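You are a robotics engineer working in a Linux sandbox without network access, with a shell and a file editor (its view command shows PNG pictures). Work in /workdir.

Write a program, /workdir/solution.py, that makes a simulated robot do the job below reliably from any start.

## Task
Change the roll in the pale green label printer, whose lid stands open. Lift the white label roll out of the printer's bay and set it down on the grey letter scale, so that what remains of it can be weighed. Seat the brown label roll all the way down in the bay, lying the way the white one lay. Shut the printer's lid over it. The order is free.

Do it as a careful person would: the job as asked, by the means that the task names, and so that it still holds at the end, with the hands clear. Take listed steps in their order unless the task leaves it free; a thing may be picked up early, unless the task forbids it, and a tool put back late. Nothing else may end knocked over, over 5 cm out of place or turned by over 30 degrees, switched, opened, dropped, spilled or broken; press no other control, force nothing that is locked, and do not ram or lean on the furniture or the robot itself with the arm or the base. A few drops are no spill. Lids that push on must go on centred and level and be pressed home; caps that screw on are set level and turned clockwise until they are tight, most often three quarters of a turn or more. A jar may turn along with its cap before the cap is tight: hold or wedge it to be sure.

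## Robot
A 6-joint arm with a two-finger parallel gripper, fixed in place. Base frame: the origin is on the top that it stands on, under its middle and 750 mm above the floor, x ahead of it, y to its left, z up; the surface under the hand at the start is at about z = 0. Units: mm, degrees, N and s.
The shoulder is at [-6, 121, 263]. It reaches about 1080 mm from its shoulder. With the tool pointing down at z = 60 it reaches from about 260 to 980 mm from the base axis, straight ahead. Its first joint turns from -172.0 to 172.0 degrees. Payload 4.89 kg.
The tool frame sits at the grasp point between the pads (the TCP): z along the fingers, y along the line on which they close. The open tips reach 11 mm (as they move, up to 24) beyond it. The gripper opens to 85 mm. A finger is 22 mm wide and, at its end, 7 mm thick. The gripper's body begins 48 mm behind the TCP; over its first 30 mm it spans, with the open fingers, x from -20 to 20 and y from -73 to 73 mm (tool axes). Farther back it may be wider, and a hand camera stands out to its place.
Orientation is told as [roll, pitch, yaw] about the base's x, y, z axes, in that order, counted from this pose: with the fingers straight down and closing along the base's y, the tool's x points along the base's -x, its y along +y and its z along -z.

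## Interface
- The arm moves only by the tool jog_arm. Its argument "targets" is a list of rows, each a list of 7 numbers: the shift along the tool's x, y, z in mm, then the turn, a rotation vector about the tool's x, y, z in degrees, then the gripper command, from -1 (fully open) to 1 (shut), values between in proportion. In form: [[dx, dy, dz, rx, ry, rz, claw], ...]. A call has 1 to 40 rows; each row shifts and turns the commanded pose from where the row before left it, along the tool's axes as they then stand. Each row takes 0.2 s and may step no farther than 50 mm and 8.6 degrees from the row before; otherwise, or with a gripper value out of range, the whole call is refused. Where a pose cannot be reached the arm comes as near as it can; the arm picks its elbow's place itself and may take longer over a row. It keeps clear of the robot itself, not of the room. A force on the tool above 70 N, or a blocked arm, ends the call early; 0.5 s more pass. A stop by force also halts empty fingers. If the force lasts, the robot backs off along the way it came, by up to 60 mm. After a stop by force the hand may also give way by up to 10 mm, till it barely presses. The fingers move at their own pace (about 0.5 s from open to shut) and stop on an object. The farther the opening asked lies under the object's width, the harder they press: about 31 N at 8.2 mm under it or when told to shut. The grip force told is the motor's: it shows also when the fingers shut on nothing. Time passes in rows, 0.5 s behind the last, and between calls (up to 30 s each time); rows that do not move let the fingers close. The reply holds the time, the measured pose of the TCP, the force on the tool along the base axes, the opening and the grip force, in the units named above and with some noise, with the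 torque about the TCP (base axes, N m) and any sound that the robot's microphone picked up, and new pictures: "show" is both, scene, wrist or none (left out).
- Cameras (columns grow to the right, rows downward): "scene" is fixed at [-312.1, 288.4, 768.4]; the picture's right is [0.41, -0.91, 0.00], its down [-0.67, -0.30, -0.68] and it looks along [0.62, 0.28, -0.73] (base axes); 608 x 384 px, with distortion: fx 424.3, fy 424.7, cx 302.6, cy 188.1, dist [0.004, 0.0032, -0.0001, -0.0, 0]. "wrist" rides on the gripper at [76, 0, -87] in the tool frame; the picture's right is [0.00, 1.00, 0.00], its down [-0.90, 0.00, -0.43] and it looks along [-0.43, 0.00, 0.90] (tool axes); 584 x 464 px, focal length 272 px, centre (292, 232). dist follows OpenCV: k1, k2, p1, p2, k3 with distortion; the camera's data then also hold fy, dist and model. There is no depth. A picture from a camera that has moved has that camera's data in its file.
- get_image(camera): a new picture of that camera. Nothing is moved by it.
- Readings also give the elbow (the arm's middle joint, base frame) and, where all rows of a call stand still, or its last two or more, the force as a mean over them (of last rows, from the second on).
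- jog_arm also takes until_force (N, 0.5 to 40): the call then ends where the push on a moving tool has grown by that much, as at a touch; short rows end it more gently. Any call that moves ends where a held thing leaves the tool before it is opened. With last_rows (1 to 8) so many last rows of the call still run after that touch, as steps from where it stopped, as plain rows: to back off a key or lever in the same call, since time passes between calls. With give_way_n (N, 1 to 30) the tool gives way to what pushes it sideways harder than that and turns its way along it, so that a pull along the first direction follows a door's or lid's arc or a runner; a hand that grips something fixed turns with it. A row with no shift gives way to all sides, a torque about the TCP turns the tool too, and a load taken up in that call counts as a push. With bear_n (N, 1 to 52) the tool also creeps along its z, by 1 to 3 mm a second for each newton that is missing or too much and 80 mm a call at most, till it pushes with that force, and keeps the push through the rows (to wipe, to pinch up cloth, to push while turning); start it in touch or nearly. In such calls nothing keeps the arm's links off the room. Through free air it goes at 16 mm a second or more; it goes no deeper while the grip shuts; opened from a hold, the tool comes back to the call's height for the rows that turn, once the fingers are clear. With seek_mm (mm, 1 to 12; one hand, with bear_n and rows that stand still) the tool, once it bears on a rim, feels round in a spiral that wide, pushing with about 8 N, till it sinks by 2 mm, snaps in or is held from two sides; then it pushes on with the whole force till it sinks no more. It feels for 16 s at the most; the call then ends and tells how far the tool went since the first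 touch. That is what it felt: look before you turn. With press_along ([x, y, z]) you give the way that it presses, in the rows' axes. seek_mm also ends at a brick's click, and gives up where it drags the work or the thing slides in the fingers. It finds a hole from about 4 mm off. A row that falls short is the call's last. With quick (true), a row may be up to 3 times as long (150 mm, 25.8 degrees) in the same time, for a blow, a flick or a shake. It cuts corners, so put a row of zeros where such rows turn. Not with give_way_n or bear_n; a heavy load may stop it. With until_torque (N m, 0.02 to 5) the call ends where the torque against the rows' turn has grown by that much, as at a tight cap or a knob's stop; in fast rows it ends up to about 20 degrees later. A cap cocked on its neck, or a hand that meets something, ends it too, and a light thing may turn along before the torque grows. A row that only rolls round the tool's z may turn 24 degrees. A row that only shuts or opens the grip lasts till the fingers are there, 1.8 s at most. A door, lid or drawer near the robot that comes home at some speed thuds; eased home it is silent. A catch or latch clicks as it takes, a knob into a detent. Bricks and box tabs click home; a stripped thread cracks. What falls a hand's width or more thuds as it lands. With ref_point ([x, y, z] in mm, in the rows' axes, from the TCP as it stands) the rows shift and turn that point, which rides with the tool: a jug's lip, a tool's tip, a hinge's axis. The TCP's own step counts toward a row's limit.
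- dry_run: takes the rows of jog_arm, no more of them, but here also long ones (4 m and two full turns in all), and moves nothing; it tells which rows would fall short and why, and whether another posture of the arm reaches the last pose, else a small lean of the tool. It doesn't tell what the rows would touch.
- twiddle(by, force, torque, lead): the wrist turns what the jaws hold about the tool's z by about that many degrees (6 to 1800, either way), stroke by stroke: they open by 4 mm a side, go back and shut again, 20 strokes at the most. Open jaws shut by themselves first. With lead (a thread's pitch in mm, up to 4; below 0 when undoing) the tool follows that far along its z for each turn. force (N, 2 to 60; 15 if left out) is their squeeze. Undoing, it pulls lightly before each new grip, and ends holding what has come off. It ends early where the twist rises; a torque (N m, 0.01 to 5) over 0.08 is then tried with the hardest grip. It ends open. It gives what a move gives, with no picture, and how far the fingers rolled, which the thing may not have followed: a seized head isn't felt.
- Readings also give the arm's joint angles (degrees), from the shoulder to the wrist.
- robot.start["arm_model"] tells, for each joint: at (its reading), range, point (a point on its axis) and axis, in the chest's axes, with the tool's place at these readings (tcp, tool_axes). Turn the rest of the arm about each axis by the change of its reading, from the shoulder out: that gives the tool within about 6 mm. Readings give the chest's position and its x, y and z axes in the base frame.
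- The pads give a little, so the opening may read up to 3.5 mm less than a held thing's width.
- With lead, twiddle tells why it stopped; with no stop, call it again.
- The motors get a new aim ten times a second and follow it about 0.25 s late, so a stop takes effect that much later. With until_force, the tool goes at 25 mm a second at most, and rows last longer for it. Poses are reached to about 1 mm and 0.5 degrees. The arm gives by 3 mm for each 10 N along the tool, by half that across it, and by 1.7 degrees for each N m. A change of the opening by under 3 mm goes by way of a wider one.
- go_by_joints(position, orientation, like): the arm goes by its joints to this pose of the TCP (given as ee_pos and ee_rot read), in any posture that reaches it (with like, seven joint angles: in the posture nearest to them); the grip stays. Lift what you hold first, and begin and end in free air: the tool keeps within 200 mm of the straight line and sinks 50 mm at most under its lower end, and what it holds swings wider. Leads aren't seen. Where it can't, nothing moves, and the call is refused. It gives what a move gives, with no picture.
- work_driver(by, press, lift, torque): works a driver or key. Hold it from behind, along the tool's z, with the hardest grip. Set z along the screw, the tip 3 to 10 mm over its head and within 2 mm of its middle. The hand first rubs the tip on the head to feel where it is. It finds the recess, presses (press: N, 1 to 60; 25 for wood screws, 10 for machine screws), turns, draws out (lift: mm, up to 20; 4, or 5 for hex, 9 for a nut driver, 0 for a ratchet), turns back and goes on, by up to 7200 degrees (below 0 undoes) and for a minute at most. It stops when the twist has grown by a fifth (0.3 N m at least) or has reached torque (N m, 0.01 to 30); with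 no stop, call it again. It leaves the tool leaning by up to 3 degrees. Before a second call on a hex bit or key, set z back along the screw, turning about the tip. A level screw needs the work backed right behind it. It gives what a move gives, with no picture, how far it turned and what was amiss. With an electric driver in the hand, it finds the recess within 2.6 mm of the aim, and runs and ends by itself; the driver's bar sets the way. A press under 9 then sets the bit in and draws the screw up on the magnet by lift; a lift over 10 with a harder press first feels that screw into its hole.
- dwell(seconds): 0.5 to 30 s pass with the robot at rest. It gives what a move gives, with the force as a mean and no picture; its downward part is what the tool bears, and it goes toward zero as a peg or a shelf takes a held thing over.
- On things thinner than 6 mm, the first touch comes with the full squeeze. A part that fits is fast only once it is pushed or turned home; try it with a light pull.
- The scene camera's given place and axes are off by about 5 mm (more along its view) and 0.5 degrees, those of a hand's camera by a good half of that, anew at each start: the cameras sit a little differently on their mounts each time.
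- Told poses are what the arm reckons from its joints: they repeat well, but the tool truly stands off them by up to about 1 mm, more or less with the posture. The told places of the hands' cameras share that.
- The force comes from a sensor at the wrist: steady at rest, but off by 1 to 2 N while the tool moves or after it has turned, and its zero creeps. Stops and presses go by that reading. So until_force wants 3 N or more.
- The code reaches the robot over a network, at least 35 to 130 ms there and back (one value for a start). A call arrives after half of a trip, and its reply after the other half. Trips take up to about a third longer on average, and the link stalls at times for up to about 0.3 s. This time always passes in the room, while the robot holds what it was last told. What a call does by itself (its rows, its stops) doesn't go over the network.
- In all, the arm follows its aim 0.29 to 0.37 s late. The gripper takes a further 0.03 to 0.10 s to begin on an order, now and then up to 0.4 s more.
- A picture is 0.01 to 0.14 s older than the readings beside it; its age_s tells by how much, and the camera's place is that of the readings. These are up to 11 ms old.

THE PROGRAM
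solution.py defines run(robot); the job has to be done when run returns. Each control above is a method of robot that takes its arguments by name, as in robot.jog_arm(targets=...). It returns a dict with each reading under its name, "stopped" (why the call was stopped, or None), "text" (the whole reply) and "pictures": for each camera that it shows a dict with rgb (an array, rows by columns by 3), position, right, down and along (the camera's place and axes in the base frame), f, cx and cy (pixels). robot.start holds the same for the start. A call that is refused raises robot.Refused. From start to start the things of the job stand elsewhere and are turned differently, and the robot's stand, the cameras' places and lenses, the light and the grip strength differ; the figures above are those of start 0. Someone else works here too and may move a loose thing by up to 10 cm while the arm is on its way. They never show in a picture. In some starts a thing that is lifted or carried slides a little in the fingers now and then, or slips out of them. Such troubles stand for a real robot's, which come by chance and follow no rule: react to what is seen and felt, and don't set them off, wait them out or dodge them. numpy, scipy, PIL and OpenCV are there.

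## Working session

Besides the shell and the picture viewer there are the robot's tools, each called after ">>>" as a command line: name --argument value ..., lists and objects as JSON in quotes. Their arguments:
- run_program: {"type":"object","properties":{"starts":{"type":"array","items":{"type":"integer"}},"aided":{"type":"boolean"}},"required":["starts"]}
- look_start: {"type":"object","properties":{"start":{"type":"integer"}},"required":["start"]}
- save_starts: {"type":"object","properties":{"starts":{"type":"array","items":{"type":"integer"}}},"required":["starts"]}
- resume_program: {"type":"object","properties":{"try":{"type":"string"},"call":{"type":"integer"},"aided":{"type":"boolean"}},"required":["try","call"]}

Start 0 reads:
time_s: 0.0
ee_pos: [446.6, 365.0, 324.6]
ee_rot: [0.0, 0.1, 0.0]
ft_force: [0.0, 0.0, 0.0]
moment: [0.0, 0.0, 0.0]
width: 85.1
finger_force: 0.0
joint angles: [28.7, 5.6, 0.0, 102.1, 107.7, 90.0, 28.7]
elbow: [93.0, 26.2, 686.1]
chest position: [0.0, 0.0, 263.1]
chest axes: [[1.0, -0.0002, 0.0], [0.0002, 1.0, 0.0], [0.0, 0.0, 1.0]]
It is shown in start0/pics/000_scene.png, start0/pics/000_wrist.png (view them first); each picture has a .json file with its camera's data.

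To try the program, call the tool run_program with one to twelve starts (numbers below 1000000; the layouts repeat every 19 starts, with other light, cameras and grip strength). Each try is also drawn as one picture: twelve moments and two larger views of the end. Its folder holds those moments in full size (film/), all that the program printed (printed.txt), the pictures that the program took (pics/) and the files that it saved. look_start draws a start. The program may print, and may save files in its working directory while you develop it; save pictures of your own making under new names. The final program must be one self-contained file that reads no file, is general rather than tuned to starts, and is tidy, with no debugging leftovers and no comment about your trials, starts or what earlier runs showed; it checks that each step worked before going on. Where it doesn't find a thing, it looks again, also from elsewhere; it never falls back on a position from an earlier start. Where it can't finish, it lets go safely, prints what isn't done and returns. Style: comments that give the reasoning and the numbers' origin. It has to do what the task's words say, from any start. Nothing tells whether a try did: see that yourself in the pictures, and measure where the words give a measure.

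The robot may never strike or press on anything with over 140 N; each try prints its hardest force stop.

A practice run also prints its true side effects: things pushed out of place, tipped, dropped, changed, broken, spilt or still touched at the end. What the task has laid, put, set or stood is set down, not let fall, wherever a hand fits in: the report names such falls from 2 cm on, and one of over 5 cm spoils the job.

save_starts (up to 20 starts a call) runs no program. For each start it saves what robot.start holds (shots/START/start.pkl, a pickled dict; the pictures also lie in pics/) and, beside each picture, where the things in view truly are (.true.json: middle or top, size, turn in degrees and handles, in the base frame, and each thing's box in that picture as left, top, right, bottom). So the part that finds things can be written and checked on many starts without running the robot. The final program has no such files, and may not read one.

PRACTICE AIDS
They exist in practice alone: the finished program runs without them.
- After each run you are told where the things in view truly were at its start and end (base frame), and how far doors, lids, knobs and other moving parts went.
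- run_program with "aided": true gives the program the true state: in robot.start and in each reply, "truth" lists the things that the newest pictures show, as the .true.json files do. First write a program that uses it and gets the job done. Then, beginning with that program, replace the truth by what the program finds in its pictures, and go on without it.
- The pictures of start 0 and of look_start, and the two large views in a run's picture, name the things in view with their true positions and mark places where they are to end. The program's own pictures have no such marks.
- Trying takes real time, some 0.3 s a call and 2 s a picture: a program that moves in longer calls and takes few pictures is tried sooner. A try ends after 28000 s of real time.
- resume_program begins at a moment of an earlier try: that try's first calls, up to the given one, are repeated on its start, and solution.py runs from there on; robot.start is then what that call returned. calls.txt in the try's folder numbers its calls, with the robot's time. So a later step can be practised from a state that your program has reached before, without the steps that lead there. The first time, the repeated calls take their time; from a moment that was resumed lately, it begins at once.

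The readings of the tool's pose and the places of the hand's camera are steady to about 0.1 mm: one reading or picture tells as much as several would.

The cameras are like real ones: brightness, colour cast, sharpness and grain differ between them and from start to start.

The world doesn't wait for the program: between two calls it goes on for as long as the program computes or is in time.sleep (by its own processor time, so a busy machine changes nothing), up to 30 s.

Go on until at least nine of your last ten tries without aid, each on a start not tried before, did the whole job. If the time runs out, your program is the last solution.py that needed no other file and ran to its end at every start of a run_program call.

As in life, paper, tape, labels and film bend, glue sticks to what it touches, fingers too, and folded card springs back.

View /workdir/start0/pics/000_scene.png

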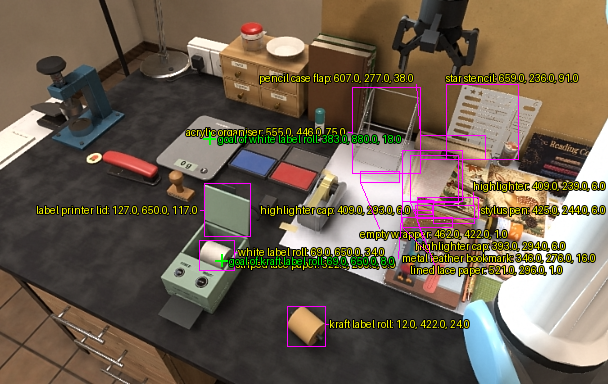

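View /workdir/start0/pics/000_wrist.png

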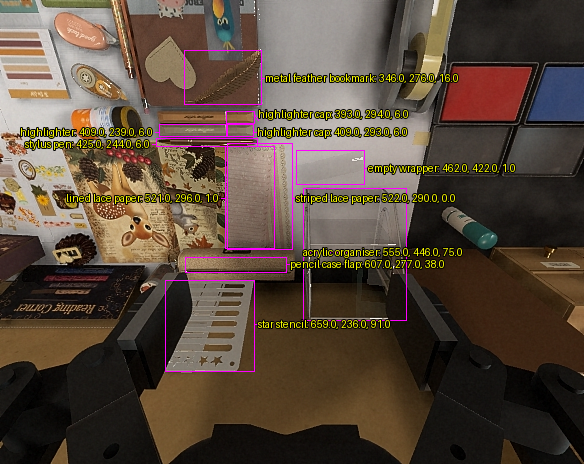

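```bash
cd /workdir; ls -laR . | head -50; cat start0/pics/*.json; nproc; python3 -c "import cv2, numpy, scipy; print(cv2.__version__, numpy.__version__, scipy.__version__)"
```

```text
.:
total 16
drwxr-xr-x  4 agent agent 4096 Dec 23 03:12 .
drwxr-xr-x 22 root  root  4096 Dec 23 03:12 ..
drwxr-xr-x  2 agent agent 4096 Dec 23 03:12 pics
drwxr-xr-x  3 agent agent 4096 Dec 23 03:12 start0

./pics:
total 8
drwxr-xr-x 2 agent agent 4096 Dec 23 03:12 .
drwxr-xr-x 4 agent agent 4096 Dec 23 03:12 ..

./start0:
total 12
drwxr-xr-x 3 agent agent 4096 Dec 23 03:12 .
drwxr-xr-x 4 agent agent 4096 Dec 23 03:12 ..
drwxr-xr-x 2 agent agent 4096 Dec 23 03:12 pics

./start0/pics:
total 816
drwxr-xr-x 2 agent agent   4096 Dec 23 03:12 .
drwxr-xr-x 3 agent agent   4096 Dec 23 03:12 ..
-rw-r--r-- 1 agent agent    271 Jan  1  1970 000_scene.json
-rw-r--r-- 1 agent agent 364825 Jan  1  1970 000_scene.png
-rw-r--r-- 1 agent agent    188 Jan  1  1970 000_wrist.json
-rw-r--r-- 1 agent agent 447303 Jan  1  1970 000_wrist.png
{"position": [-312.1, 288.4, 768.4], "right": [0.4148, -0.9099, 0.0], "down": [-0.6666, -0.3039, -0.6807], "along": [0.6194, 0.2824, -0.7326], "f": 424.3, "cx": 302.6, "cy": 188.1, "fy": 424.7, "dist": [0.004, 0.0032, -0.0001, -0.0, 0], "model": "radial", "age_s": 0.025}{"position": [369.9, 364.4, 411.2], "right": [-0.0002, 1.0, 0.0005], "down": [0.903, -0.0, 0.4297], "along": [0.4297, 0.0006, -0.903], "f": 271.5, "cx": 292.0, "cy": 232.0, "age_s": 0.024}2
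4.12.0 2.3.5 1.16.1
```

>>> save_starts --starts '[0,1,2,3,4,5,6,7,8,9,10,11,12,13,14,15,16,17,18,19]'

```text
shots/0: start.pkl, pics/000_scene.true.json, pics/000_wrist.true.json
shots/1: start.pkl, pics/000_scene.true.json, pics/000_wrist.true.json
shots/2: start.pkl, pics/000_scene.true.json, pics/000_wrist.true.json
shots/3: start.pkl, pics/000_scene.true.json, pics/000_wrist.true.json
shots/4: start.pkl, pics/000_scene.true.json, pics/000_wrist.true.json
shots/5: start.pkl, pics/000_scene.true.json, pics/000_wrist.true.json
shots/6: start.pkl, pics/000_scene.true.json, pics/000_wrist.true.json
shots/7: start.pkl, pics/000_scene.true.json, pics/000_wrist.true.json
shots/8: start.pkl, pics/000_scene.true.json, pics/000_wrist.true.json
shots/9: start.pkl, pics/000_scene.true.json, pics/000_wrist.true.json
shots/10: start.pkl, pics/000_scene.true.json, pics/000_wrist.true.json
shots/11: start.pkl, pics/000_scene.true.json, pics/000_wrist.true.json
shots/12: start.pkl, pics/000_scene.true.json, pics/000_wrist.true.json
shots/13: start.pkl, pics/000_scene.true.json, pics/000_wrist.true.json
shots/14: start.pkl, pics/000_scene.true.json, pics/000_wrist.true.json
shots/15: start.pkl, pics/000_scene.true.json, pics/000_wrist.true.json
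shots/16: start.pkl, pics/000_scene.true.json, pics/000_wrist.true.json
shots/17: start.pkl, pics/000_scene.true.json, pics/000_wrist.true.json
shots/18: start.pkl, pics/000_scene.true.json, pics/000_wrist.true.json
shots/19: start.pkl, pics/000_scene.true.json, pics/000_wrist.true.json
```

```bash
cd /workdir; ls -R shots | head -30; cat shots/0/pics/*scene*.true.json
```

```text
shots:
0
1
10
11
12
13
14
15
16
17
18
19
2
3
4
5
6
7
8
9

shots/0:
pics
start.pkl

shots/0/pics:
000_scene.json
000_scene.png
000_scene.true.json
{"time_s": 0.0, "things": [{"name": "white label roll", "centre": [69.0, 650.0, 34.0], "size": [76.0, 47.0, 47.0], "yaw": -90.0, "tilt": 0, "foot_top_z": [10.0, 58.0], "box": [199, 240, 234, 270]}, {"name": "letter scale pan", "top": [383.0, 880.0, 18.0], "size": [146.0, 140.0], "yaw": -90.0}, {"name": "kraft label roll", "centre": [12.0, 422.0, 24.0], "size": [76.0, 47.0, 47.0], "yaw": -108.0, "tilt": 0, "foot_top_z": [0.0, 47.0], "box": [287, 306, 325, 346]}, {"name": "roll bay", "top": [69.0, 650.0, 8.0], "size": [90.0, 78.0], "yaw": -90.0}, {"name": "label printer lid", "centre": [127.0, 650.0, 117.0], "handles": [[146.0, 650.0, 163.0]], "moves": "turns", "axis": [0.0, 1.0, 0.0], "pivot": [115.0, 650.0, 73.0], "now": 105.0, "shut_open": [0.0, 105.0], "box": [204, 183, 250, 236]}, {"name": "acrylic organiser", "centre": [555.0, 446.0, 75.0], "size": [120.0, 126.0, 150.0], "yaw": -90.0, "tilt": 0, "foot_top_z": [0.0, 150.0], "box": [352, 87, 420, 173]}, {"name": "highlighter cap", "centre": [409.0, 293.0, 6.0], "size": [12.0, 15.0, 36.0], "yaw": -90.0, "tilt": 90, "foot_top_z": [0.0, 12.0], "box": [417, 200, 433, 210]}, {"name": "empty wrapper", "centre": [462.0, 422.0, 1.0], "corners": [[488.0, 377.0, 1.0], [465.0, 474.0, 1.0], [436.0, 467.0, 0.0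], [459.0, 370.0, 1.0]], "top_z": 2.0, "own_corners": [[436.0, 467.0, 0.0], [459.0, 370.0, 1.0], [488.0, 377.0, 1.0], [465.0, 474.0, 1.0]], "lies_open": 1.0, "box": [360, 171, 399, 182]}, {"name": "highlighter cap", "centre": [393.0, 294.0, 6.0], "size": [12.0, 15.0, 36.0], "yaw": -90.0, "tilt": 90, "foot_top_z": [0.0, 12.0], "box": [415, 205, 432, 214]}, {"name": "metal feather bookmark", "centre": [346.0, 276.0, 16.0], "size": [102.0, 60.0, 2.0], "yaw": -90.0, "tilt": 1, "foot_top_z": [15.0, 18.0], "box": [402, 217, 452, 227]}, {"name": "lined lace paper", "centre": [521.0, 296.0, 1.0], "corners": [[611.0, 319.0, 1.0], [440.0, 340.0, 1.0], [431.0, 273.0, 1.0], [603.0, 251.0, 1.0]], "top_z": 1.0, "own_corners": [[440.0, 340.0, 1.0], [431.0, 273.0, 1.0], [603.0, 251.0, 1.0], [611.0, 319.0, 1.0]], "lies_open": 1.0, "box": [410, 155, 458, 202]}, {"name": "star stencil", "centre": [659.0, 236.0, 91.0], "size": [130.0, 183.0, 1.0], "yaw": -90.0, "tilt": 83, "foot_top_z": [0.0, 182.0], "box": [446, 84, 518, 159]}, {"name": "pencil case flap", "centre": [607.0, 277.0, 38.0], "handles": [[615.0, 277.0, 42.0]], "moves": "turns", "axis": [0.0, -1.0, 0.0], "pivot": [596.0, 277.0, 32.0], "now": -0.0, "shut_open": [0.0, 110.0], "box": [420, 135, 485, 159]}, {"name": "striped lace paper", "centre": [522.0, 290.0, 0.0], "corners": [[618.0, 224.0, 0.0], [609.0, 367.0, 0.0], [427.0, 355.0, 0.0], [436.0, 212.0, 0.0]], "top_z": 0.0, "own_corners": [[427.0, 355.0, 0.0], [436.0, 212.0, 0.0], [618.0, 224.0, 0.0], [609.0, 367.0, 0.0]], "lies_open": 1.0, "box": [402, 150, 462, 201]}, {"name": "stylus pen", "centre": [425.0, 244.0, 6.0], "size": [143.0, 10.0, 11.0], "yaw": -90.0, "tilt": 1, "foot_top_z": [0.0, 12.0], "box": [417, 197, 478, 218]}, {"name": "highlighter", "centre": [409.0, 239.0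, 6.0], "size": [12.0, 15.0, 113.0], "yaw": -90.0, "tilt": 90, "foot_top_z": [0.0, 12.0], "box": [433, 205, 474, 223]}]}
```

```bash
cd /workdir; cat > /tmp/a.py <<'E'
import json,pickle,numpy as np
from PIL import Image
for s in range(20):
    t=json.load(open(f'shots/{s}/pics/000_scene.true.json'))['things']
    st=pickle.load(open(f'shots/{s}/start.pkl','rb'))
    p=st['pictures']['scene']
    print('==',s,st['ee_pos'],st['ee_rot'],'cam',p['position'],p['along'],p['f'],p['rgb'].shape, st['pictures']['wrist']['f'])
    for x in t:
        if any(k in x['name'] for k in('label','scale','bay')):
            print('   ',{k:v for k,v in x.items() if k not in('moves',)})
    print('    others',[x['name'] for x in t if not any(k in x['name'] for k in('label','scale','bay'))])
st=pickle.load(open(f'shots/0/start.pkl','rb'))
for k,v in st.items():
    if k!='pictures': print(k,v)
print({k:v for k,v in st['pictures']['wrist'].items() if k!='rgb'})
for j in range(5):
    im=Image.new('RGB',(608*2,384*2))
    for i in range(4):
        st=pickle.load(open(f'shots/{j*4+i}/start.pkl','rb'))
        im.paste(Image.fromarray(st['pictures']['scene']['rgb']),((i%2)*608,(i//2)*384))
    im.resize((1824,1152),Image.LANCZOS).save(f'/tmp/m{j}.png')
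E
python3 /tmp/a.py
```

```text
== 0 [446.6, 365.0, 324.6] [0.0, 0.1, 0.0] cam [-312.1  288.4  768.4] [ 0.6194  0.2824 -0.7326] 424.3 (384, 608, 3) 271.5
    {'name': 'white label roll', 'centre': [69.0, 650.0, 34.0], 'size': [76.0, 47.0, 47.0], 'yaw': -90.0, 'tilt': 0, 'foot_top_z': [10.0, 58.0], 'box': [199, 240, 234, 270]}
    {'name': 'letter scale pan', 'top': [383.0, 880.0, 18.0], 'size': [146.0, 140.0], 'yaw': -90.0}
    {'name': 'kraft label roll', 'centre': [12.0, 422.0, 24.0], 'size': [76.0, 47.0, 47.0], 'yaw': -108.0, 'tilt': 0, 'foot_top_z': [0.0, 47.0], 'box': [287, 306, 325, 346]}
    {'name': 'roll bay', 'top': [69.0, 650.0, 8.0], 'size': [90.0, 78.0], 'yaw': -90.0}
    {'name': 'label printer lid', 'centre': [127.0, 650.0, 117.0], 'handles': [[146.0, 650.0, 163.0]], 'axis': [0.0, 1.0, 0.0], 'pivot': [115.0, 650.0, 73.0], 'now': 105.0, 'shut_open': [0.0, 105.0], 'box': [204, 183, 250, 236]}
    others ['acrylic organiser', 'highlighter cap', 'empty wrapper', 'highlighter cap', 'metal feather bookmark', 'lined lace paper', 'star stencil', 'pencil case flap', 'striped lace paper', 'stylus pen', 'highlighter']
== 1 [435.6, 136.1, 347.9] [0.0, 0.0, 0.0] cam [816.  889.5 782.1] [-0.2629 -0.6733 -0.6911] 487.1 (384, 608, 3) 271.5
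    {'name': 'white label roll', 'centre': [473.0, 376.0, 34.0], 'size': [76.0, 47.0, 47.0], 'yaw': -135.0, 'tilt': 0, 'foot_top_z': [10.0, 58.0], 'box': [352, 231, 382, 259]}
    {'name': 'letter scale pan', 'top': [858.0, 316.0, 18.0], 'size': [146.0, 140.0], 'yaw': -135.0}
    {'name': 'kraft label roll', 'centre': [240.0, 266.0, 24.0], 'size': [76.0, 47.0, 47.0], 'yaw': -128.0, 'tilt': 0, 'foot_top_z': [0.0, 47.0], 'box': [424, 171, 447, 202]}
    {'name': 'roll bay', 'top': [473.0, 376.0, 8.0], 'size': [90.0, 78.0], 'yaw': -135.0}
    {'name': 'label printer lid', 'centre': [514.0, 334.0, 117.0], 'handles': [[527.0, 321.0, 163.0]], 'axis': [0.71, 0.71, 0.0], 'pivot': [506.0, 343.0, 73.0], 'now': 105.0, 'shut_open': [0.0, 105.0], 'box': [325, 177, 355, 247]}
    {'name': 'label printer plug', 'centre': [573.0, 233.0, 22.0], 'size': [36.0, 40.0, 43.0], 'yaw': -135.0, 'tilt': 0, 'foot_top_z': [0.0, 43.0], 'box': [281, 204, 308, 227]}
    {'name': 'label printer cord', 'centre': [545.0, 301.0, 34.0], 'corners': [[551.0, 255.0, 32.0], [567.0, 320.0, 45.0], [508.0, 341.0, 12.0], [536.0, 269.0, 34.0]], 'top_z': 58.0, 'box': [306, 214, 334, 245]}
    {'name': 'label printer', 'centre': [435.0, 413.0, 35.0], 'size': [104.0, 198.0, 70.0], 'yaw': -135.0, 'tilt': 0, 'foot_top_z': [0.0, 70.0], 'box': [334, 213, 446, 296]}
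    others ['tape dispenser', 'bird bookmark', 'print key', 'metal feather bookmark', 'zebra bookmark', 'wrapped notebook', 'ink pad', 'highlighter cap']
== 2 [321.6, 471.6, 298.2] [0.0, 0.0, 0.0] cam [-403.2  971.8  663.9] [ 0.6871 -0.4135 -0.5974] 518.2 (384, 608, 3) 271.5
    {'name': 'white label roll', 'centre': [69.0, 650.0, 34.0], 'size': [76.0, 47.0, 47.0], 'yaw': -90.0, 'tilt': 0, 'foot_top_z': [10.0, 58.0], 'box': [299, 271, 342, 304]}
    {'name': 'letter scale pan', 'top': [383.0, 880.0, 18.0], 'size': [146.0, 140.0], 'yaw': -90.0}
    {'name': 'kraft label roll', 'centre': [77.0, 415.0, 24.0], 'size': [76.0, 47.0, 47.0], 'yaw': 51.0, 'tilt': 0, 'foot_top_z': [0.0, 47.0], 'box': [405, 227, 448, 257]}
    {'name': 'label printer lid', 'centre': [127.0, 650.0, 117.0], 'handles': [[146.0, 650.0, 163.0]], 'axis': [0.0, 1.0, 0.0], 'pivot': [115.0, 650.0, 73.0], 'now': 105.0, 'shut_open': [0.0, 105.0], 'box': [268, 196, 332, 267]}
    {'name': 'label printer plug', 'centre': [240.0, 620.0, 22.0], 'size': [36.0, 40.0, 43.0], 'yaw': -90.0, 'tilt': 0, 'foot_top_z': [0.0, 43.0]}
    {'name': 'label printer cord', 'centre': [173.0, 648.0, 34.0], 'corners': [[210.0, 620.0, 32.0], [175.0, 677.0, 45.0], [118.0, 650.0, 12.0], [189.0, 619.0, 34.0]], 'top_z': 58.0, 'box': [272, 245, 288, 267]}
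    others ['tape dispenser', 'ink pad', 'empty wrapper', 'metal feather bookmark', 'bird bookmark', 'highlighter cap', 'acrylic organiser', 'highlighter cap', 'glue stick', 'wrapped notebook']
== 3 [45.0, 473.1, 401.0] [0.0, 0.0, 0.0] cam [-196.2 1021.6  796.1] [ 0.4491 -0.4935 -0.7448] 518.2 (384, 608, 3) 271.5
    {'name': 'white label roll', 'centre': [69.0, 600.0, 34.0], 'size': [76.0, 47.0, 47.0], 'yaw': -90.0, 'tilt': 0, 'foot_top_z': [10.0, 58.0], 'box': [334, 252, 375, 291]}
    {'name': 'letter scale pan', 'top': [383.0, 830.0, 18.0], 'size': [146.0, 140.0], 'yaw': -90.0}
    {'name': 'kraft label roll', 'centre': [-6.0, 498.0, 24.0], 'size': [76.0, 47.0, 47.0], 'yaw': 25.0, 'tilt': 0, 'foot_top_z': [0.0, 47.0], 'box': [402, 246, 446, 280]}
    {'name': 'roll bay', 'top': [69.0, 600.0, 8.0], 'size': [90.0, 78.0], 'yaw': -90.0}
    {'name': 'label printer lid', 'centre': [127.0, 600.0, 117.0], 'handles': [[146.0, 600.0, 163.0]], 'axis': [0.0, 1.0, 0.0], 'pivot': [115.0, 600.0, 73.0], 'now': 105.0, 'shut_open': [0.0, 105.0], 'box': [305, 188, 355, 263]}
    {'name': 'label printer', 'centre': [16.0, 600.0, 35.0], 'size': [104.0, 198.0, 70.0], 'yaw': -90.0, 'tilt': 0, 'foot_top_z': [0.0, 70.0], 'box': [315, 228, 440, 347]}
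    {'name': 'label printer cord', 'centre': [173.0, 598.0, 34.0], 'corners': [[210.0, 570.0, 32.0], [175.0, 627.0, 45.0], [118.0, 600.0, 12.0], [189.0, 569.0, 34.0]], 'top_z': 58.0, 'box': [296, 217, 327, 255]}
    {'name': 'label printer plug', 'centre': [240.0, 570.0, 22.0], 'size': [36.0, 40.0, 43.0], 'yaw': -90.0, 'tilt': 0, 'foot_top_z': [0.0, 43.0], 'box': [281, 199, 308, 224]}
    others ['print key', 'printer power key']
== 4 [597.4, -235.7, 334.4] [-0.1, 0.0, 0.0] cam [1287.2  143.   828.3] [-0.5904 -0.3699 -0.7173] 518.2 (384, 608, 3) 271.5
    {'name': 'white label roll', 'centre': [750.0, -69.0, 34.0], 'size': [76.0, 47.0, 47.0], 'yaw': 180.0, 'tilt': 0, 'foot_top_z': [10.0, 58.0], 'box': [344, 249, 380, 283]}
    {'name': 'letter scale pan', 'top': [980.0, -383.0, 18.0], 'size': [146.0, 140.0], 'yaw': 180.0}
    {'name': 'kraft label roll', 'centre': [344.0, 40.0, 24.0], 'size': [76.0, 47.0, 47.0], 'yaw': 11.0, 'tilt': 0, 'foot_top_z': [0.0, 47.0], 'box': [476, 150, 501, 182]}
    {'name': 'roll bay', 'top': [750.0, -69.0, 8.0], 'size': [90.0, 78.0], 'yaw': 180.0}
    {'name': 'label printer lid', 'centre': [750.0, -127.0, 117.0], 'handles': [[750.0, -146.0, 163.0]], 'axis': [1.0, 0.0, 0.0], 'pivot': [750.0, -115.0, 73.0], 'now': 105.0, 'shut_open': [0.0, 105.0], 'box': [316, 191, 355, 263]}
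    {'name': 'label printer plug', 'centre': [720.0, -240.0, 22.0], 'size': [36.0, 40.0, 43.0], 'yaw': 180.0, 'tilt': 0, 'foot_top_z': [0.0, 43.0], 'box': [281, 209, 308, 234]}
    {'name': 'label printer cord', 'centre': [747.0, -173.0, 34.0], 'corners': [[720.0, -210.0, 32.0], [777.0, -175.0, 45.0], [750.0, -118.0, 12.0], [719.0, -189.0, 34.0]], 'top_z': 58.0, 'box': [303, 224, 334, 258]}
    {'name': 'label printer', 'centre': [750.0, -16.0, 35.0], 'size': [104.0, 198.0, 70.0], 'yaw': 180.0, 'tilt': 0, 'foot_top_z': [0.0, 70.0], 'box': [326, 228, 445, 326]}
    others ['tape dispenser', 'ink pad', 'bird bookmark', 'print key', 'metal feather bookmark', 'printer power key', 'empty wrapper', 'wrapped notebook']
== 5 [581.3, 92.5, 387.8] [0.0, 0.0, 0.0] cam [719.5 871.7 910.9] [-0.0946 -0.5783 -0.8103] 518.2 (384, 608, 3) 271.5
    {'name': 'white label roll', 'centre': [543.0, 447.0, 34.0], 'size': [76.0, 47.0, 47.0], 'yaw': -135.0, 'tilt': 0, 'foot_top_z': [10.0, 58.0], 'box': [343, 253, 380, 291]}
    {'name': 'letter scale pan', 'top': [928.0, 387.0, 18.0], 'size': [146.0, 140.0], 'yaw': -135.0}
    {'name': 'kraft label roll', 'centre': [224.0, 214.0, 24.0], 'size': [76.0, 47.0, 47.0], 'yaw': -13.0, 'tilt': 0, 'foot_top_z': [0.0, 47.0], 'box': [461, 148, 497, 171]}
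    {'name': 'roll bay', 'top': [543.0, 447.0, 8.0], 'size': [90.0, 78.0], 'yaw': -135.0}
    {'name': 'label printer lid', 'centre': [585.0, 405.0, 117.0], 'handles': [[598.0, 392.0, 163.0]], 'axis': [0.71, 0.71, 0.0], 'pivot': [576.0, 414.0, 73.0], 'now': 105.0, 'shut_open': [0.0, 105.0], 'box': [316, 199, 358, 269]}
    {'name': 'label printer plug', 'centre': [643.0, 304.0, 22.0], 'size': [36.0, 40.0, 43.0], 'yaw': -135.0, 'tilt': 0, 'foot_top_z': [0.0, 43.0], 'box': [285, 205, 313, 229]}
    others ['tape dispenser', 'metal feather bookmark', 'empty wrapper', 'acrylic organiser', 'highlighter cap', 'highlighter cap', 'bird bookmark', 'book', 'wrapped notebook', 'heart corner bookmark']
== 6 [517.0, 24.2, 399.0] [0.0, 0.0, 0.1] cam [779.2 820.8 857.1] [-0.2057 -0.6218 -0.7556] 406.1 (384, 608, 3) 271.5
    {'name': 'white label roll', 'centre': [508.0, 411.0, 34.0], 'size': [76.0, 47.0, 47.0], 'yaw': -135.0, 'tilt': 0, 'foot_top_z': [10.0, 58.0], 'box': [348, 252, 375, 281]}
    {'name': 'letter scale pan', 'top': [893.0, 352.0, 18.0], 'size': [146.0, 140.0], 'yaw': -135.0}
    {'name': 'kraft label roll', 'centre': [344.0, 414.0, 24.0], 'size': [76.0, 47.0, 47.0], 'yaw': 39.0, 'tilt': 0, 'foot_top_z': [0.0, 47.0], 'box': [411, 236, 439, 267]}
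    {'name': 'roll bay', 'top': [508.0, 411.0, 8.0], 'size': [90.0, 78.0], 'yaw': -135.0}
    {'name': 'label printer lid', 'centre': [549.0, 370.0, 117.0], 'handles': [[563.0, 357.0, 163.0]], 'axis': [0.71, 0.71, 0.0], 'pivot': [541.0, 378.0, 73.0], 'now': 105.0, 'shut_open': [0.0, 105.0], 'box': [326, 208, 353, 268]}
    others ['metal feather bookmark', 'highlighter cap', 'tape dispenser', 'highlighter cap', 'bird bookmark', 'empty wrapper', 'acrylic organiser', 'heart corner bookmark', 'wrapped notebook', 'highlighter', 'stylus pen']
== 7 [315.7, 534.2, 403.1] [0.0, -0.1, 0.0] cam [-334.7 1329.8 1102.9] [ 0.4552 -0.5083 -0.731 ] 518.2 (384, 608, 3) 271.5
    {'name': 'white label roll', 'centre': [69.0, 750.0, 34.0], 'size': [76.0, 47.0, 47.0], 'yaw': -90.0, 'tilt': 0, 'foot_top_z': [10.0, 58.0], 'box': [324, 263, 352, 291]}
    {'name': 'letter scale pan', 'top': [383.0, 980.0, 18.0], 'size': [146.0, 140.0], 'yaw': -90.0}
    {'name': 'kraft label roll', 'centre': [59.0, 439.0, 24.0], 'size': [76.0, 47.0, 47.0], 'yaw': -30.0, 'tilt': 0, 'foot_top_z': [0.0, 47.0], 'box': [399, 196, 424, 222]}
    {'name': 'label printer lid', 'centre': [127.0, 750.0, 117.0], 'handles': [[146.0, 750.0, 163.0]], 'axis': [0.0, 1.0, 0.0], 'pivot': [115.0, 750.0, 73.0], 'now': 105.0, 'shut_open': [0.0, 105.0], 'box': [302, 218, 337, 271]}
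    {'name': 'label printer plug', 'centre': [240.0, 720.0, 22.0], 'size': [36.0, 40.0, 43.0], 'yaw': -90.0, 'tilt': 0, 'foot_top_z': [0.0, 43.0], 'box': [285, 225, 304, 244]}
    others ['tape dispenser', 'metal feather bookmark', 'bird bookmark', 'highlighter cap', 'empty wrapper', 'highlighter cap', 'acrylic organiser', 'wrapped notebook', 'ink pad', 'heart corner bookmark', 'zebra bookmark']
== 8 [397.3, -186.8, 388.4] [0.0, 0.1, 0.0] cam [941.8 336.5 911.6] [-0.2797 -0.5731 -0.7703] 518.2 (384, 608, 3) 271.5
    {'name': 'white label roll', 'centre': [750.0, -69.0, 34.0], 'size': [76.0, 47.0, 47.0], 'yaw': 180.0, 'tilt': 0, 'foot_top_z': [10.0, 58.0], 'box': [290, 285, 330, 321]}
    {'name': 'letter scale pan', 'top': [980.0, -383.0, 18.0], 'size': [146.0, 140.0], 'yaw': 180.0}
    {'name': 'kraft label roll', 'centre': [400.0, 34.0, 24.0], 'size': [76.0, 47.0, 47.0], 'yaw': -138.0, 'tilt': 0, 'foot_top_z': [0.0, 47.0], 'box': [481, 257, 511, 295]}
    {'name': 'roll bay', 'top': [750.0, -69.0, 8.0], 'size': [90.0, 78.0], 'yaw': 180.0}
    {'name': 'label printer lid', 'centre': [750.0, -127.0, 117.0], 'handles': [[750.0, -146.0, 163.0]], 'axis': [1.0, 0.0, 0.0], 'pivot': [750.0, -115.0, 73.0], 'now': 105.0, 'shut_open': [0.0, 105.0], 'box': [265, 227, 324, 283]}
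    others ['bird bookmark', 'zebra bookmark', 'wrapped notebook', 'metal feather bookmark', 'heart corner bookmark', 'glitter pen', 'pencil', 'wrapped craft mat', 'highlighter cap', 'pen button', 'glue tape roller']
== 9 [581.8, -64.5, 397.1] [0.0, 0.0, 0.0] cam [340.5 446.2 685.8] [ 0.3745 -0.6715 -0.6395] 418.6 (384, 608, 3) 271.5
    {'name': 'white label roll', 'centre': [750.0, -68.0, 34.0], 'size': [76.0, 47.0, 47.0], 'yaw': -180.0, 'tilt': 0, 'foot_top_z': [10.0, 58.0], 'box': [238, 209, 270, 231]}
    {'name': 'letter scale pan', 'top': [980.0, -383.0, 18.0], 'size': [146.0, 140.0], 'yaw': 180.0}
    {'name': 'kraft label roll', 'centre': [459.0, 30.0, 24.0], 'size': [76.0, 47.0, 47.0], 'yaw': -158.0, 'tilt': 0, 'foot_top_z': [0.0, 47.0], 'box': [337, 302, 380, 333]}
    {'name': 'label printer lid', 'centre': [750.0, -127.0, 117.0], 'handles': [[750.0, -146.0, 163.0]], 'axis': [1.0, 0.0, 0.0], 'pivot': [750.0, -115.0, 73.0], 'now': 105.0, 'shut_open': [0.0, 105.0], 'box': [245, 152, 289, 204]}
    {'name': 'label printer', 'centre': [750.0, -16.0, 35.0], 'size': [104.0, 198.0, 70.0], 'yaw': -180.0, 'tilt': 0, 'foot_top_z': [0.0, 70.0], 'box': [196, 191, 285, 283]}
    {'name': 'label printer cord', 'centre': [748.0, -173.0, 34.0], 'corners': [[720.0, -210.0, 32.0], [777.0, -175.0, 45.0], [750.0, -118.0, 12.0], [719.0, -189.0, 34.0]], 'top_z': 58.0, 'box': [267, 182, 298, 200]}
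    {'name': 'label printer plug', 'centre': [720.0, -240.0, 22.0], 'size': [36.0, 40.0, 43.0], 'yaw': 180.0, 'tilt': 0, 'foot_top_z': [0.0, 43.0], 'box': [294, 175, 313, 195]}
    others ['print key', 'printer power key']
== 10 [497.1, 94.6, 384.6] [0.0, 0.0, 0.0] cam [805.3 703.4 871.9] [-0.2715 -0.4986 -0.8232] 419.5 (384, 608, 3) 271.5
    {'name': 'white label roll', 'centre': [473.0, 376.0, 34.0], 'size': [76.0, 47.0, 47.0], 'yaw': -135.0, 'tilt': 0, 'foot_top_z': [10.0, 58.0], 'box': [350, 221, 375, 249]}
    {'name': 'letter scale pan', 'top': [858.0, 316.0, 18.0], 'size': [146.0, 140.0], 'yaw': -135.0}
    {'name': 'kraft label roll', 'centre': [329.0, 162.0, 24.0], 'size': [76.0, 47.0, 47.0], 'yaw': -128.0, 'tilt': 0, 'foot_top_z': [0.0, 47.0], 'box': [354, 137, 375, 164]}
    {'name': 'roll bay', 'top': [473.0, 376.0, 8.0], 'size': [90.0, 78.0], 'yaw': -135.0}
    {'name': 'label printer lid', 'centre': [514.0, 334.0, 117.0], 'handles': [[527.0, 321.0, 163.0]], 'axis': [0.71, 0.71, 0.0], 'pivot': [506.0, 343.0, 73.0], 'now': 105.0, 'shut_open': [0.0, 105.0], 'box': [330, 179, 350, 242]}
    {'name': 'label printer plug', 'centre': [573.0, 233.0, 22.0], 'size': [36.0, 40.0, 43.0], 'yaw': -135.0, 'tilt': 0, 'foot_top_z': [0.0, 43.0], 'box': [284, 198, 308, 218]}
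    {'name': 'label printer cord', 'centre': [545.0, 301.0, 34.0], 'corners': [[551.0, 255.0, 32.0], [567.0, 320.0, 45.0], [508.0, 341.0, 12.0], [536.0, 269.0, 34.0]], 'top_z': 58.0, 'box': [308, 209, 334, 236]}
    others ['tape dispenser', 'bird bookmark', 'metal feather bookmark', 'ink pad', 'empty wrapper', 'highlighter cap', 'highlighter cap', 'wrapped notebook', 'acrylic organiser']
== 11 [118.8, 420.7, 350.5] [0.0, 0.0, 0.0] cam [ 604.  1228.7  606.3] [-0.4503 -0.7006 -0.5535] 413.2 (384, 608, 3) 271.5
    {'name': 'white label roll', 'centre': [68.0, 600.0, 34.0], 'size': [76.0, 47.0, 47.0], 'yaw': -90.0, 'tilt': 0, 'foot_top_z': [10.0, 58.0], 'box': [345, 185, 361, 201]}
    {'name': 'letter scale pan', 'top': [383.0, 830.0, 18.0], 'size': [146.0, 140.0], 'yaw': -90.0}
    {'name': 'kraft label roll', 'centre': [90.0, 450.0, 24.0], 'size': [76.0, 47.0, 47.0], 'yaw': 40.0, 'tilt': 0, 'foot_top_z': [0.0, 47.0], 'box': [295, 164, 318, 190]}
    {'name': 'roll bay', 'top': [68.0, 600.0, 8.0], 'size': [90.0, 78.0], 'yaw': -90.0}
    {'name': 'label printer lid', 'centre': [127.0, 600.0, 117.0], 'handles': [[146.0, 600.0, 163.0]], 'axis': [0.0, 1.0, 0.0], 'pivot': [115.0, 600.0, 73.0], 'now': 105.0, 'shut_open': [0.0, 105.0], 'box': [313, 152, 348, 201]}
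    {'name': 'label printer cord', 'centre': [173.0, 598.0, 34.0], 'corners': [[210.0, 570.0, 32.0], [175.0, 627.0, 45.0], [118.0, 600.0, 12.0], [189.0, 569.0, 34.0]], 'top_z': 58.0, 'box': [294, 204, 332, 218]}
    {'name': 'label printer plug', 'centre': [240.0, 570.0, 22.0], 'size': [36.0, 40.0, 43.0], 'yaw': -90.0, 'tilt': 0, 'foot_top_z': [0.0, 43.0], 'box': [271, 207, 295, 230]}
    {'name': 'label printer', 'centre': [16.0, 600.0, 35.0], 'size': [104.0, 198.0, 70.0], 'yaw': -90.0, 'tilt': 0, 'foot_top_z': [0.0, 70.0], 'box': [321, 165, 404, 227]}
    others ['print key', 'printer power key', 'tape dispenser', 'bird bookmark', 'zebra bookmark', 'wrapped notebook', 'metal feather bookmark']
== 12 [-123.2, 460.5, 397.2] [-0.2, 0.1, -0.1] cam [ -51.2 1198.1  924.4] [ 0.274  -0.5295 -0.8029] 518.2 (384, 608, 3) 271.5
    {'name': 'white label roll', 'centre': [69.0, 700.0, 34.0], 'size': [76.0, 47.0, 47.0], 'yaw': -90.0, 'tilt': 0, 'foot_top_z': [10.0, 58.0], 'box': [349, 233, 383, 267]}
    {'name': 'letter scale pan', 'top': [383.0, 930.0, 18.0], 'size': [146.0, 140.0], 'yaw': -90.0}
    {'name': 'kraft label roll', 'centre': [17.0, 517.0, 24.0], 'size': [76.0, 47.0, 47.0], 'yaw': 81.0, 'tilt': 0, 'foot_top_z': [0.0, 47.0], 'box': [406, 179, 438, 213]}
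    {'name': 'roll bay', 'top': [69.0, 700.0, 8.0], 'size': [90.0, 78.0], 'yaw': -90.0}
    {'name': 'label printer lid', 'centre': [127.0, 700.0, 117.0], 'handles': [[146.0, 700.0, 163.0]], 'axis': [0.0, 1.0, 0.0], 'pivot': [115.0, 700.0, 73.0], 'now': 105.0, 'shut_open': [0.0, 105.0], 'box': [324, 182, 357, 252]}
    others ['print key', 'printer power key']
== 13 [-243.6, 504.9, 362.0] [0.0, 0.0, 0.0] cam [ 755.4 -125.7  922.9] [-0.5059  0.6114 -0.6084] 518.2 (384, 608, 3) 271.5
    {'name': 'white label roll', 'centre': [69.0, 650.0, 34.0], 'size': [76.0, 47.0, 47.0], 'yaw': -90.0, 'tilt': 0, 'foot_top_z': [10.0, 58.0], 'box': [283, 200, 301, 218]}
    {'name': 'letter scale pan', 'top': [383.0, 880.0, 18.0], 'size': [146.0, 140.0], 'yaw': -90.0}
    {'name': 'kraft label roll', 'centre': [45.0, 375.0, 24.0], 'size': [76.0, 47.0, 47.0], 'yaw': 131.0, 'tilt': 0, 'foot_top_z': [0.0, 47.0], 'box': [200, 254, 223, 285]}
    {'name': 'label printer lid', 'centre': [127.0, 650.0, 117.0], 'handles': [[146.0, 650.0, 163.0]], 'axis': [0.0, 1.0, 0.0], 'pivot': [115.0, 650.0, 73.0], 'now': 105.0, 'shut_open': [0.0, 105.0], 'box': [295, 177, 330, 219]}
    {'name': 'label printer', 'centre': [16.0, 650.0, 35.0], 'size': [104.0, 198.0, 70.0], 'yaw': -90.0, 'tilt': 0, 'foot_top_z': [0.0, 70.0], 'box': [246, 178, 321, 240]}
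    others ['print key', 'printer power key']
== 14 [488.8, 340.7, 323.1] [0.1, 0.1, 0.0] cam [1113.2  447.2  777.6] [-0.6004 -0.5346 -0.5948] 501.3 (384, 608, 3) 271.5
    {'name': 'white label roll', 'centre': [600.0, -69.0, 34.0], 'size': [76.0, 47.0, 47.0], 'yaw': 180.0, 'tilt': 0, 'foot_top_z': [10.0, 58.0], 'box': [266, 254, 300, 282]}
    {'name': 'letter scale pan', 'top': [830.0, -383.0, 18.0], 'size': [146.0, 140.0], 'yaw': 180.0}
    {'name': 'kraft label roll', 'centre': [359.0, 69.0, 24.0], 'size': [76.0, 47.0, 47.0], 'yaw': -143.0, 'tilt': 0, 'foot_top_z': [0.0, 47.0], 'box': [393, 229, 417, 262]}
    {'name': 'roll bay', 'top': [600.0, -69.0, 8.0], 'size': [90.0, 78.0], 'yaw': 180.0}
    {'name': 'label printer lid', 'centre': [600.0, -127.0, 117.0], 'handles': [[600.0, -146.0, 163.0]], 'axis': [1.0, 0.0, 0.0], 'pivot': [600.0, -115.0, 73.0], 'now': 105.0, 'shut_open': [0.0, 105.0], 'box': [236, 198, 284, 259]}
    others ['print key', 'printer power key']
== 15 [624.8, 139.7, 366.2] [0.0, 0.0, 0.0] cam [1299.3 -589.3  759.1] [-0.588   0.4361 -0.6812] 394.0 (384, 608, 3) 271.5
    {'name': 'white label roll', 'centre': [750.0, -68.0, 34.0], 'size': [76.0, 47.0, 47.0], 'yaw': -180.0, 'tilt': 0, 'foot_top_z': [10.0, 58.0], 'box': [330, 182, 348, 203]}
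    {'name': 'letter scale pan', 'top': [980.0, -383.0, 18.0], 'size': [146.0, 140.0], 'yaw': 180.0}
    {'name': 'kraft label roll', 'centre': [373.0, 88.0, 24.0], 'size': [76.0, 47.0, 47.0], 'yaw': -167.0, 'tilt': 0, 'foot_top_z': [0.0, 47.0], 'box': [288, 108, 309, 127]}
    {'name': 'roll bay', 'top': [750.0, -68.0, 8.0], 'size': [90.0, 78.0], 'yaw': -180.0}
    {'name': 'label printer lid', 'centre': [750.0, -127.0, 117.0], 'handles': [[750.0, -146.0, 163.0]], 'axis': [1.0, 0.0, 0.0], 'pivot': [750.0, -115.0, 73.0], 'now': 105.0, 'shut_open': [0.0, 105.0], 'box': [302, 159, 335, 204]}
    {'name': 'label printer', 'centre': [750.0, -16.0, 35.0], 'size': [104.0, 198.0, 70.0], 'yaw': -180.0, 'tilt': 0, 'foot_top_z': [0.0, 70.0], 'box': [309, 160, 385, 223]}
    others ['print key', 'printer power key']
== 16 [-179.2, 425.3, 356.1] [0.0, 0.0, 0.0] cam [-395.6  597.3  903. ] [ 0.6042  0.0062 -0.7968] 518.2 (384, 608, 3) 271.5
    {'name': 'white label roll', 'centre': [68.0, 650.0, 34.0], 'size': [76.0, 47.0, 47.0], 'yaw': -90.0, 'tilt': 0, 'foot_top_z': [10.0, 58.0], 'box': [262, 258, 303, 282]}
    {'name': 'letter scale pan', 'top': [383.0, 880.0, 18.0], 'size': [146.0, 140.0], 'yaw': -90.0}
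    {'name': 'kraft label roll', 'centre': [133.0, 541.0, 24.0], 'size': [76.0, 47.0, 47.0], 'yaw': 110.0, 'tilt': 0, 'foot_top_z': [0.0, 47.0], 'box': [321, 229, 358, 260]}
    {'name': 'roll bay', 'top': [68.0, 650.0, 8.0], 'size': [90.0, 78.0], 'yaw': -90.0}
    {'name': 'label printer lid', 'centre': [127.0, 650.0, 117.0], 'handles': [[146.0, 650.0, 163.0]], 'axis': [0.0, 1.0, 0.0], 'pivot': [115.0, 650.0, 73.0], 'now': 105.0, 'shut_open': [0.0, 105.0], 'box': [252, 195, 311, 240]}
    {'name': 'label printer', 'centre': [16.0, 650.0, 35.0], 'size': [104.0, 198.0, 70.0], 'yaw': -90.0, 'tilt': 0, 'foot_top_z': [0.0, 70.0], 'box': [248, 240, 310, 354]}
    others ['print key', 'printer power key']
== 17 [225.4, 479.8, 311.1] [0.0, 0.0, 0.0] cam [968.5 885.3 733.9] [-0.4477 -0.5946 -0.6678] 424.5 (384, 608, 3) 271.5
    {'name': 'white label roll', 'centre': [508.0, 411.0, 34.0], 'size': [76.0, 47.0, 47.0], 'yaw': -135.0, 'tilt': 0, 'foot_top_z': [10.0, 58.0], 'box': [330, 212, 352, 233]}
    {'name': 'letter scale pan', 'top': [893.0, 351.0, 18.0], 'size': [146.0, 140.0], 'yaw': -135.0}
    {'name': 'kraft label roll', 'centre': [230.0, 209.0, 24.0], 'size': [76.0, 47.0, 47.0], 'yaw': 84.0, 'tilt': 0, 'foot_top_z': [0.0, 47.0], 'box': [357, 132, 381, 156]}
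    {'name': 'label printer lid', 'centre': [550.0, 370.0, 117.0], 'handles': [[563.0, 356.0, 163.0]], 'axis': [0.71, 0.71, 0.0], 'pivot': [541.0, 378.0, 73.0], 'now': 105.0, 'shut_open': [0.0, 105.0], 'box': [305, 168, 324, 230]}
    {'name': 'label printer', 'centre': [471.0, 448.0, 35.0], 'size': [104.0, 198.0, 70.0], 'yaw': -135.0, 'tilt': 0, 'foot_top_z': [0.0, 70.0], 'box': [318, 199, 411, 259]}
    others ['print key', 'printer power key']
== 18 [472.6, 233.6, 327.0] [0.0, 0.0, 0.0] cam [ 44.4 458.7 864.9] [ 0.5671 -0.2259 -0.7921] 450.7 (384, 608, 3) 271.5
    {'name': 'white label roll', 'centre': [508.0, 411.0, 34.0], 'size': [76.0, 47.0, 47.0], 'yaw': -135.0, 'tilt': 0, 'foot_top_z': [10.0, 58.0], 'box': [230, 245, 263, 276]}
    {'name': 'letter scale pan', 'top': [893.0, 351.0, 18.0], 'size': [146.0, 140.0], 'yaw': -135.0}
    {'name': 'kraft label roll', 'centre': [281.0, 179.0, 24.0], 'size': [76.0, 47.0, 47.0], 'yaw': 11.0, 'tilt': 0, 'foot_top_z': [0.0, 47.0], 'box': [379, 303, 415, 341]}
    {'name': 'roll bay', 'top': [508.0, 411.0, 8.0], 'size': [90.0, 78.0], 'yaw': -135.0}
    {'name': 'label printer lid', 'centre': [550.0, 370.0, 117.0], 'handles': [[563.0, 356.0, 163.0]], 'axis': [0.71, 0.71, 0.0], 'pivot': [541.0, 378.0, 73.0], 'now': 105.0, 'shut_open': [0.0, 105.0], 'box': [233, 192, 281, 242]}
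    {'name': 'label printer cord', 'centre': [580.0, 336.0, 34.0], 'corners': [[587.0, 290.0, 32.0], [602.0, 356.0, 45.0], [543.0, 376.0, 12.0], [571.0, 304.0, 34.0]], 'top_z': 58.0, 'box': [264, 207, 289, 239]}
    {'name': 'label printer plug', 'centre': [608.0, 269.0, 22.0], 'size': [36.0, 40.0, 43.0], 'yaw': -135.0, 'tilt': 0, 'foot_top_z': [0.0, 43.0], 'box': [284, 195, 304, 218]}
    {'name': 'label printer', 'centre': [471.0, 448.0, 35.0], 'size': [104.0, 198.0, 70.0], 'yaw': -135.0, 'tilt': 0, 'foot_top_z': [0.0, 70.0], 'box': [195, 227, 279, 336]}
    others ['print key', 'tape dispenser', 'printer power key', 'bird bookmark', 'ink pad', 'zebra bookmark', 'wrapped notebook', 'metal feather bookmark']
== 19 [120.3, 586.1, 370.6] [0.0, 0.0, 0.0] cam [-135.  1009.9  906.6] [ 0.3788 -0.4231 -0.8231] 518.2 (384, 608, 3) 271.5
    {'name': 'white label roll', 'centre': [69.0, 650.0, 34.0], 'size': [76.0, 47.0, 47.0], 'yaw': -90.0, 'tilt': 0, 'foot_top_z': [10.0, 58.0], 'box': [333, 259, 371, 299]}
    {'name': 'letter scale pan', 'top': [383.0, 880.0, 18.0], 'size': [146.0, 140.0], 'yaw': -90.0}
    {'name': 'kraft label roll', 'centre': [12.0, 422.0, 24.0], 'size': [76.0, 47.0, 47.0], 'yaw': -108.0, 'tilt': 0, 'foot_top_z': [0.0, 47.0], 'box': [428, 203, 465, 236]}
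    {'name': 'roll bay', 'top': [69.0, 650.0, 8.0], 'size': [90.0, 78.0], 'yaw': -90.0}
    {'name': 'label printer lid', 'centre': [127.0, 650.0, 117.0], 'handles': [[146.0, 650.0, 163.0]], 'axis': [0.0, 1.0, 0.0], 'pivot': [115.0, 650.0, 73.0], 'now': 105.0, 'shut_open': [0.0, 105.0], 'box': [305, 204, 352, 273]}
    {'name': 'label printer cord', 'centre': [173.0, 648.0, 34.0], 'corners': [[210.0, 620.0, 32.0], [175.0, 677.0, 45.0], [118.0, 650.0, 12.0], [189.0, 619.0, 34.0]], 'top_z': 58.0, 'box': [296, 224, 315, 260]}
    {'name': 'label printer', 'centre': [16.0, 650.0, 35.0], 'size': [104.0, 198.0, 70.0], 'yaw': -90.0, 'tilt': 0, 'foot_top_z': [0.0, 70.0], 'box': [314, 237, 431, 352]}
    {'name': 'label printer plug', 'centre': [240.0, 620.0, 22.0], 'size': [36.0, 40.0, 43.0], 'yaw': -90.0, 'tilt': 0, 'foot_top_z': [0.0, 43.0], 'box': [281, 203, 308, 228]}
    others ['print key', 'printer power key', 'tape dispenser', 'rubber stamp', 'ink pad']
stopped None
text time_s: 0.0
ee_pos: [446.6, 365.0, 324.6]
ee_rot: [0.0, 0.1, 0.0]
ft_force: [0.0, 0.0, 0.0]
moment: [0.0, 0.0, 0.0]
width: 85.1
finger_force: 0.0
joint angles: [28.7, 5.6, 0.0, 102.1, 107.7, 90.0, 28.7]
elbow: [93.0, 26.2, 686.1]
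chest position: [0.0, 0.0, 263.1]
chest axes: [[1.0, -0.0002, 0.0], [0.0002, 1.0, 0.0], [0.0, 0.0, 1.0]]
time_s 0.0
ee_pos [446.6, 365.0, 324.6]
ee_rot [0.0, 0.1, 0.0]
ft_force [0.0, 0.0, 0.0]
moment [0.0, 0.0, 0.0]
width 85.1
finger_force 0.0
joint angles [28.7, 5.6, 0.0, 102.1, 107.7, 90.0, 28.7]
elbow [93.0, 26.2, 686.1]
chest position [0.0, 0.0, 263.1]
chest axes [[1.0, -0.0002, 0.0], [0.0002, 1.0, 0.0], [0.0, 0.0, 1.0]]
arm_model {'at': [28.75, 5.59, 0.0, 102.13, 107.68, 89.97, 28.74], 'range': [[-170.0, 170.0], [-95.0, 112.0], [0.0, 0.0], [2.0, 164.0], [-66.0, 273.0], [-170.0, 170.0], [-175.0, 175.0]], 'point': [[60.0, 0.0, 0.0], [-6.4, 121.0, 0.0], [-6.4, 121.0, 0.0], [92.9, 26.0, 423.0], [420.3, 205.6, 303.7], [359.2, 317.0, 303.7], [446.8, 365.1, 203.6]], 'axis': [[0.0, 0.0, 1.0], [-0.481, 0.8767, 0.0], [0.0, 0.0, 0.0], [-0.481, 0.8767, 0.0], [0.481, -0.8767, 0.0], [-0.8767, -0.481, 0.0008], [-0.0009, 0.0, -1.0]], 'slides': [False, False, False, False, False, False, False], 'tcp': [446.7, 365.1, 61.6], 'tool_axes': [[-1.0, -0.0001, 0.0009], [-0.0001, 1.0, 0.0], [-0.0009, 0.0, -1.0]]}
{'position': array([369.9, 364.4, 411.2]), 'right': array([-2.e-04,  1.e+00,  5.e-04]), 'down': array([ 0.903 , -0.    ,  0.4297]), 'along': array([ 4.297e-01,  6.000e-04, -9.030e-01]), 'f': 271.5, 'cx': 292.0, 'cy': 232.0, 'age_s': 0.024}
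```

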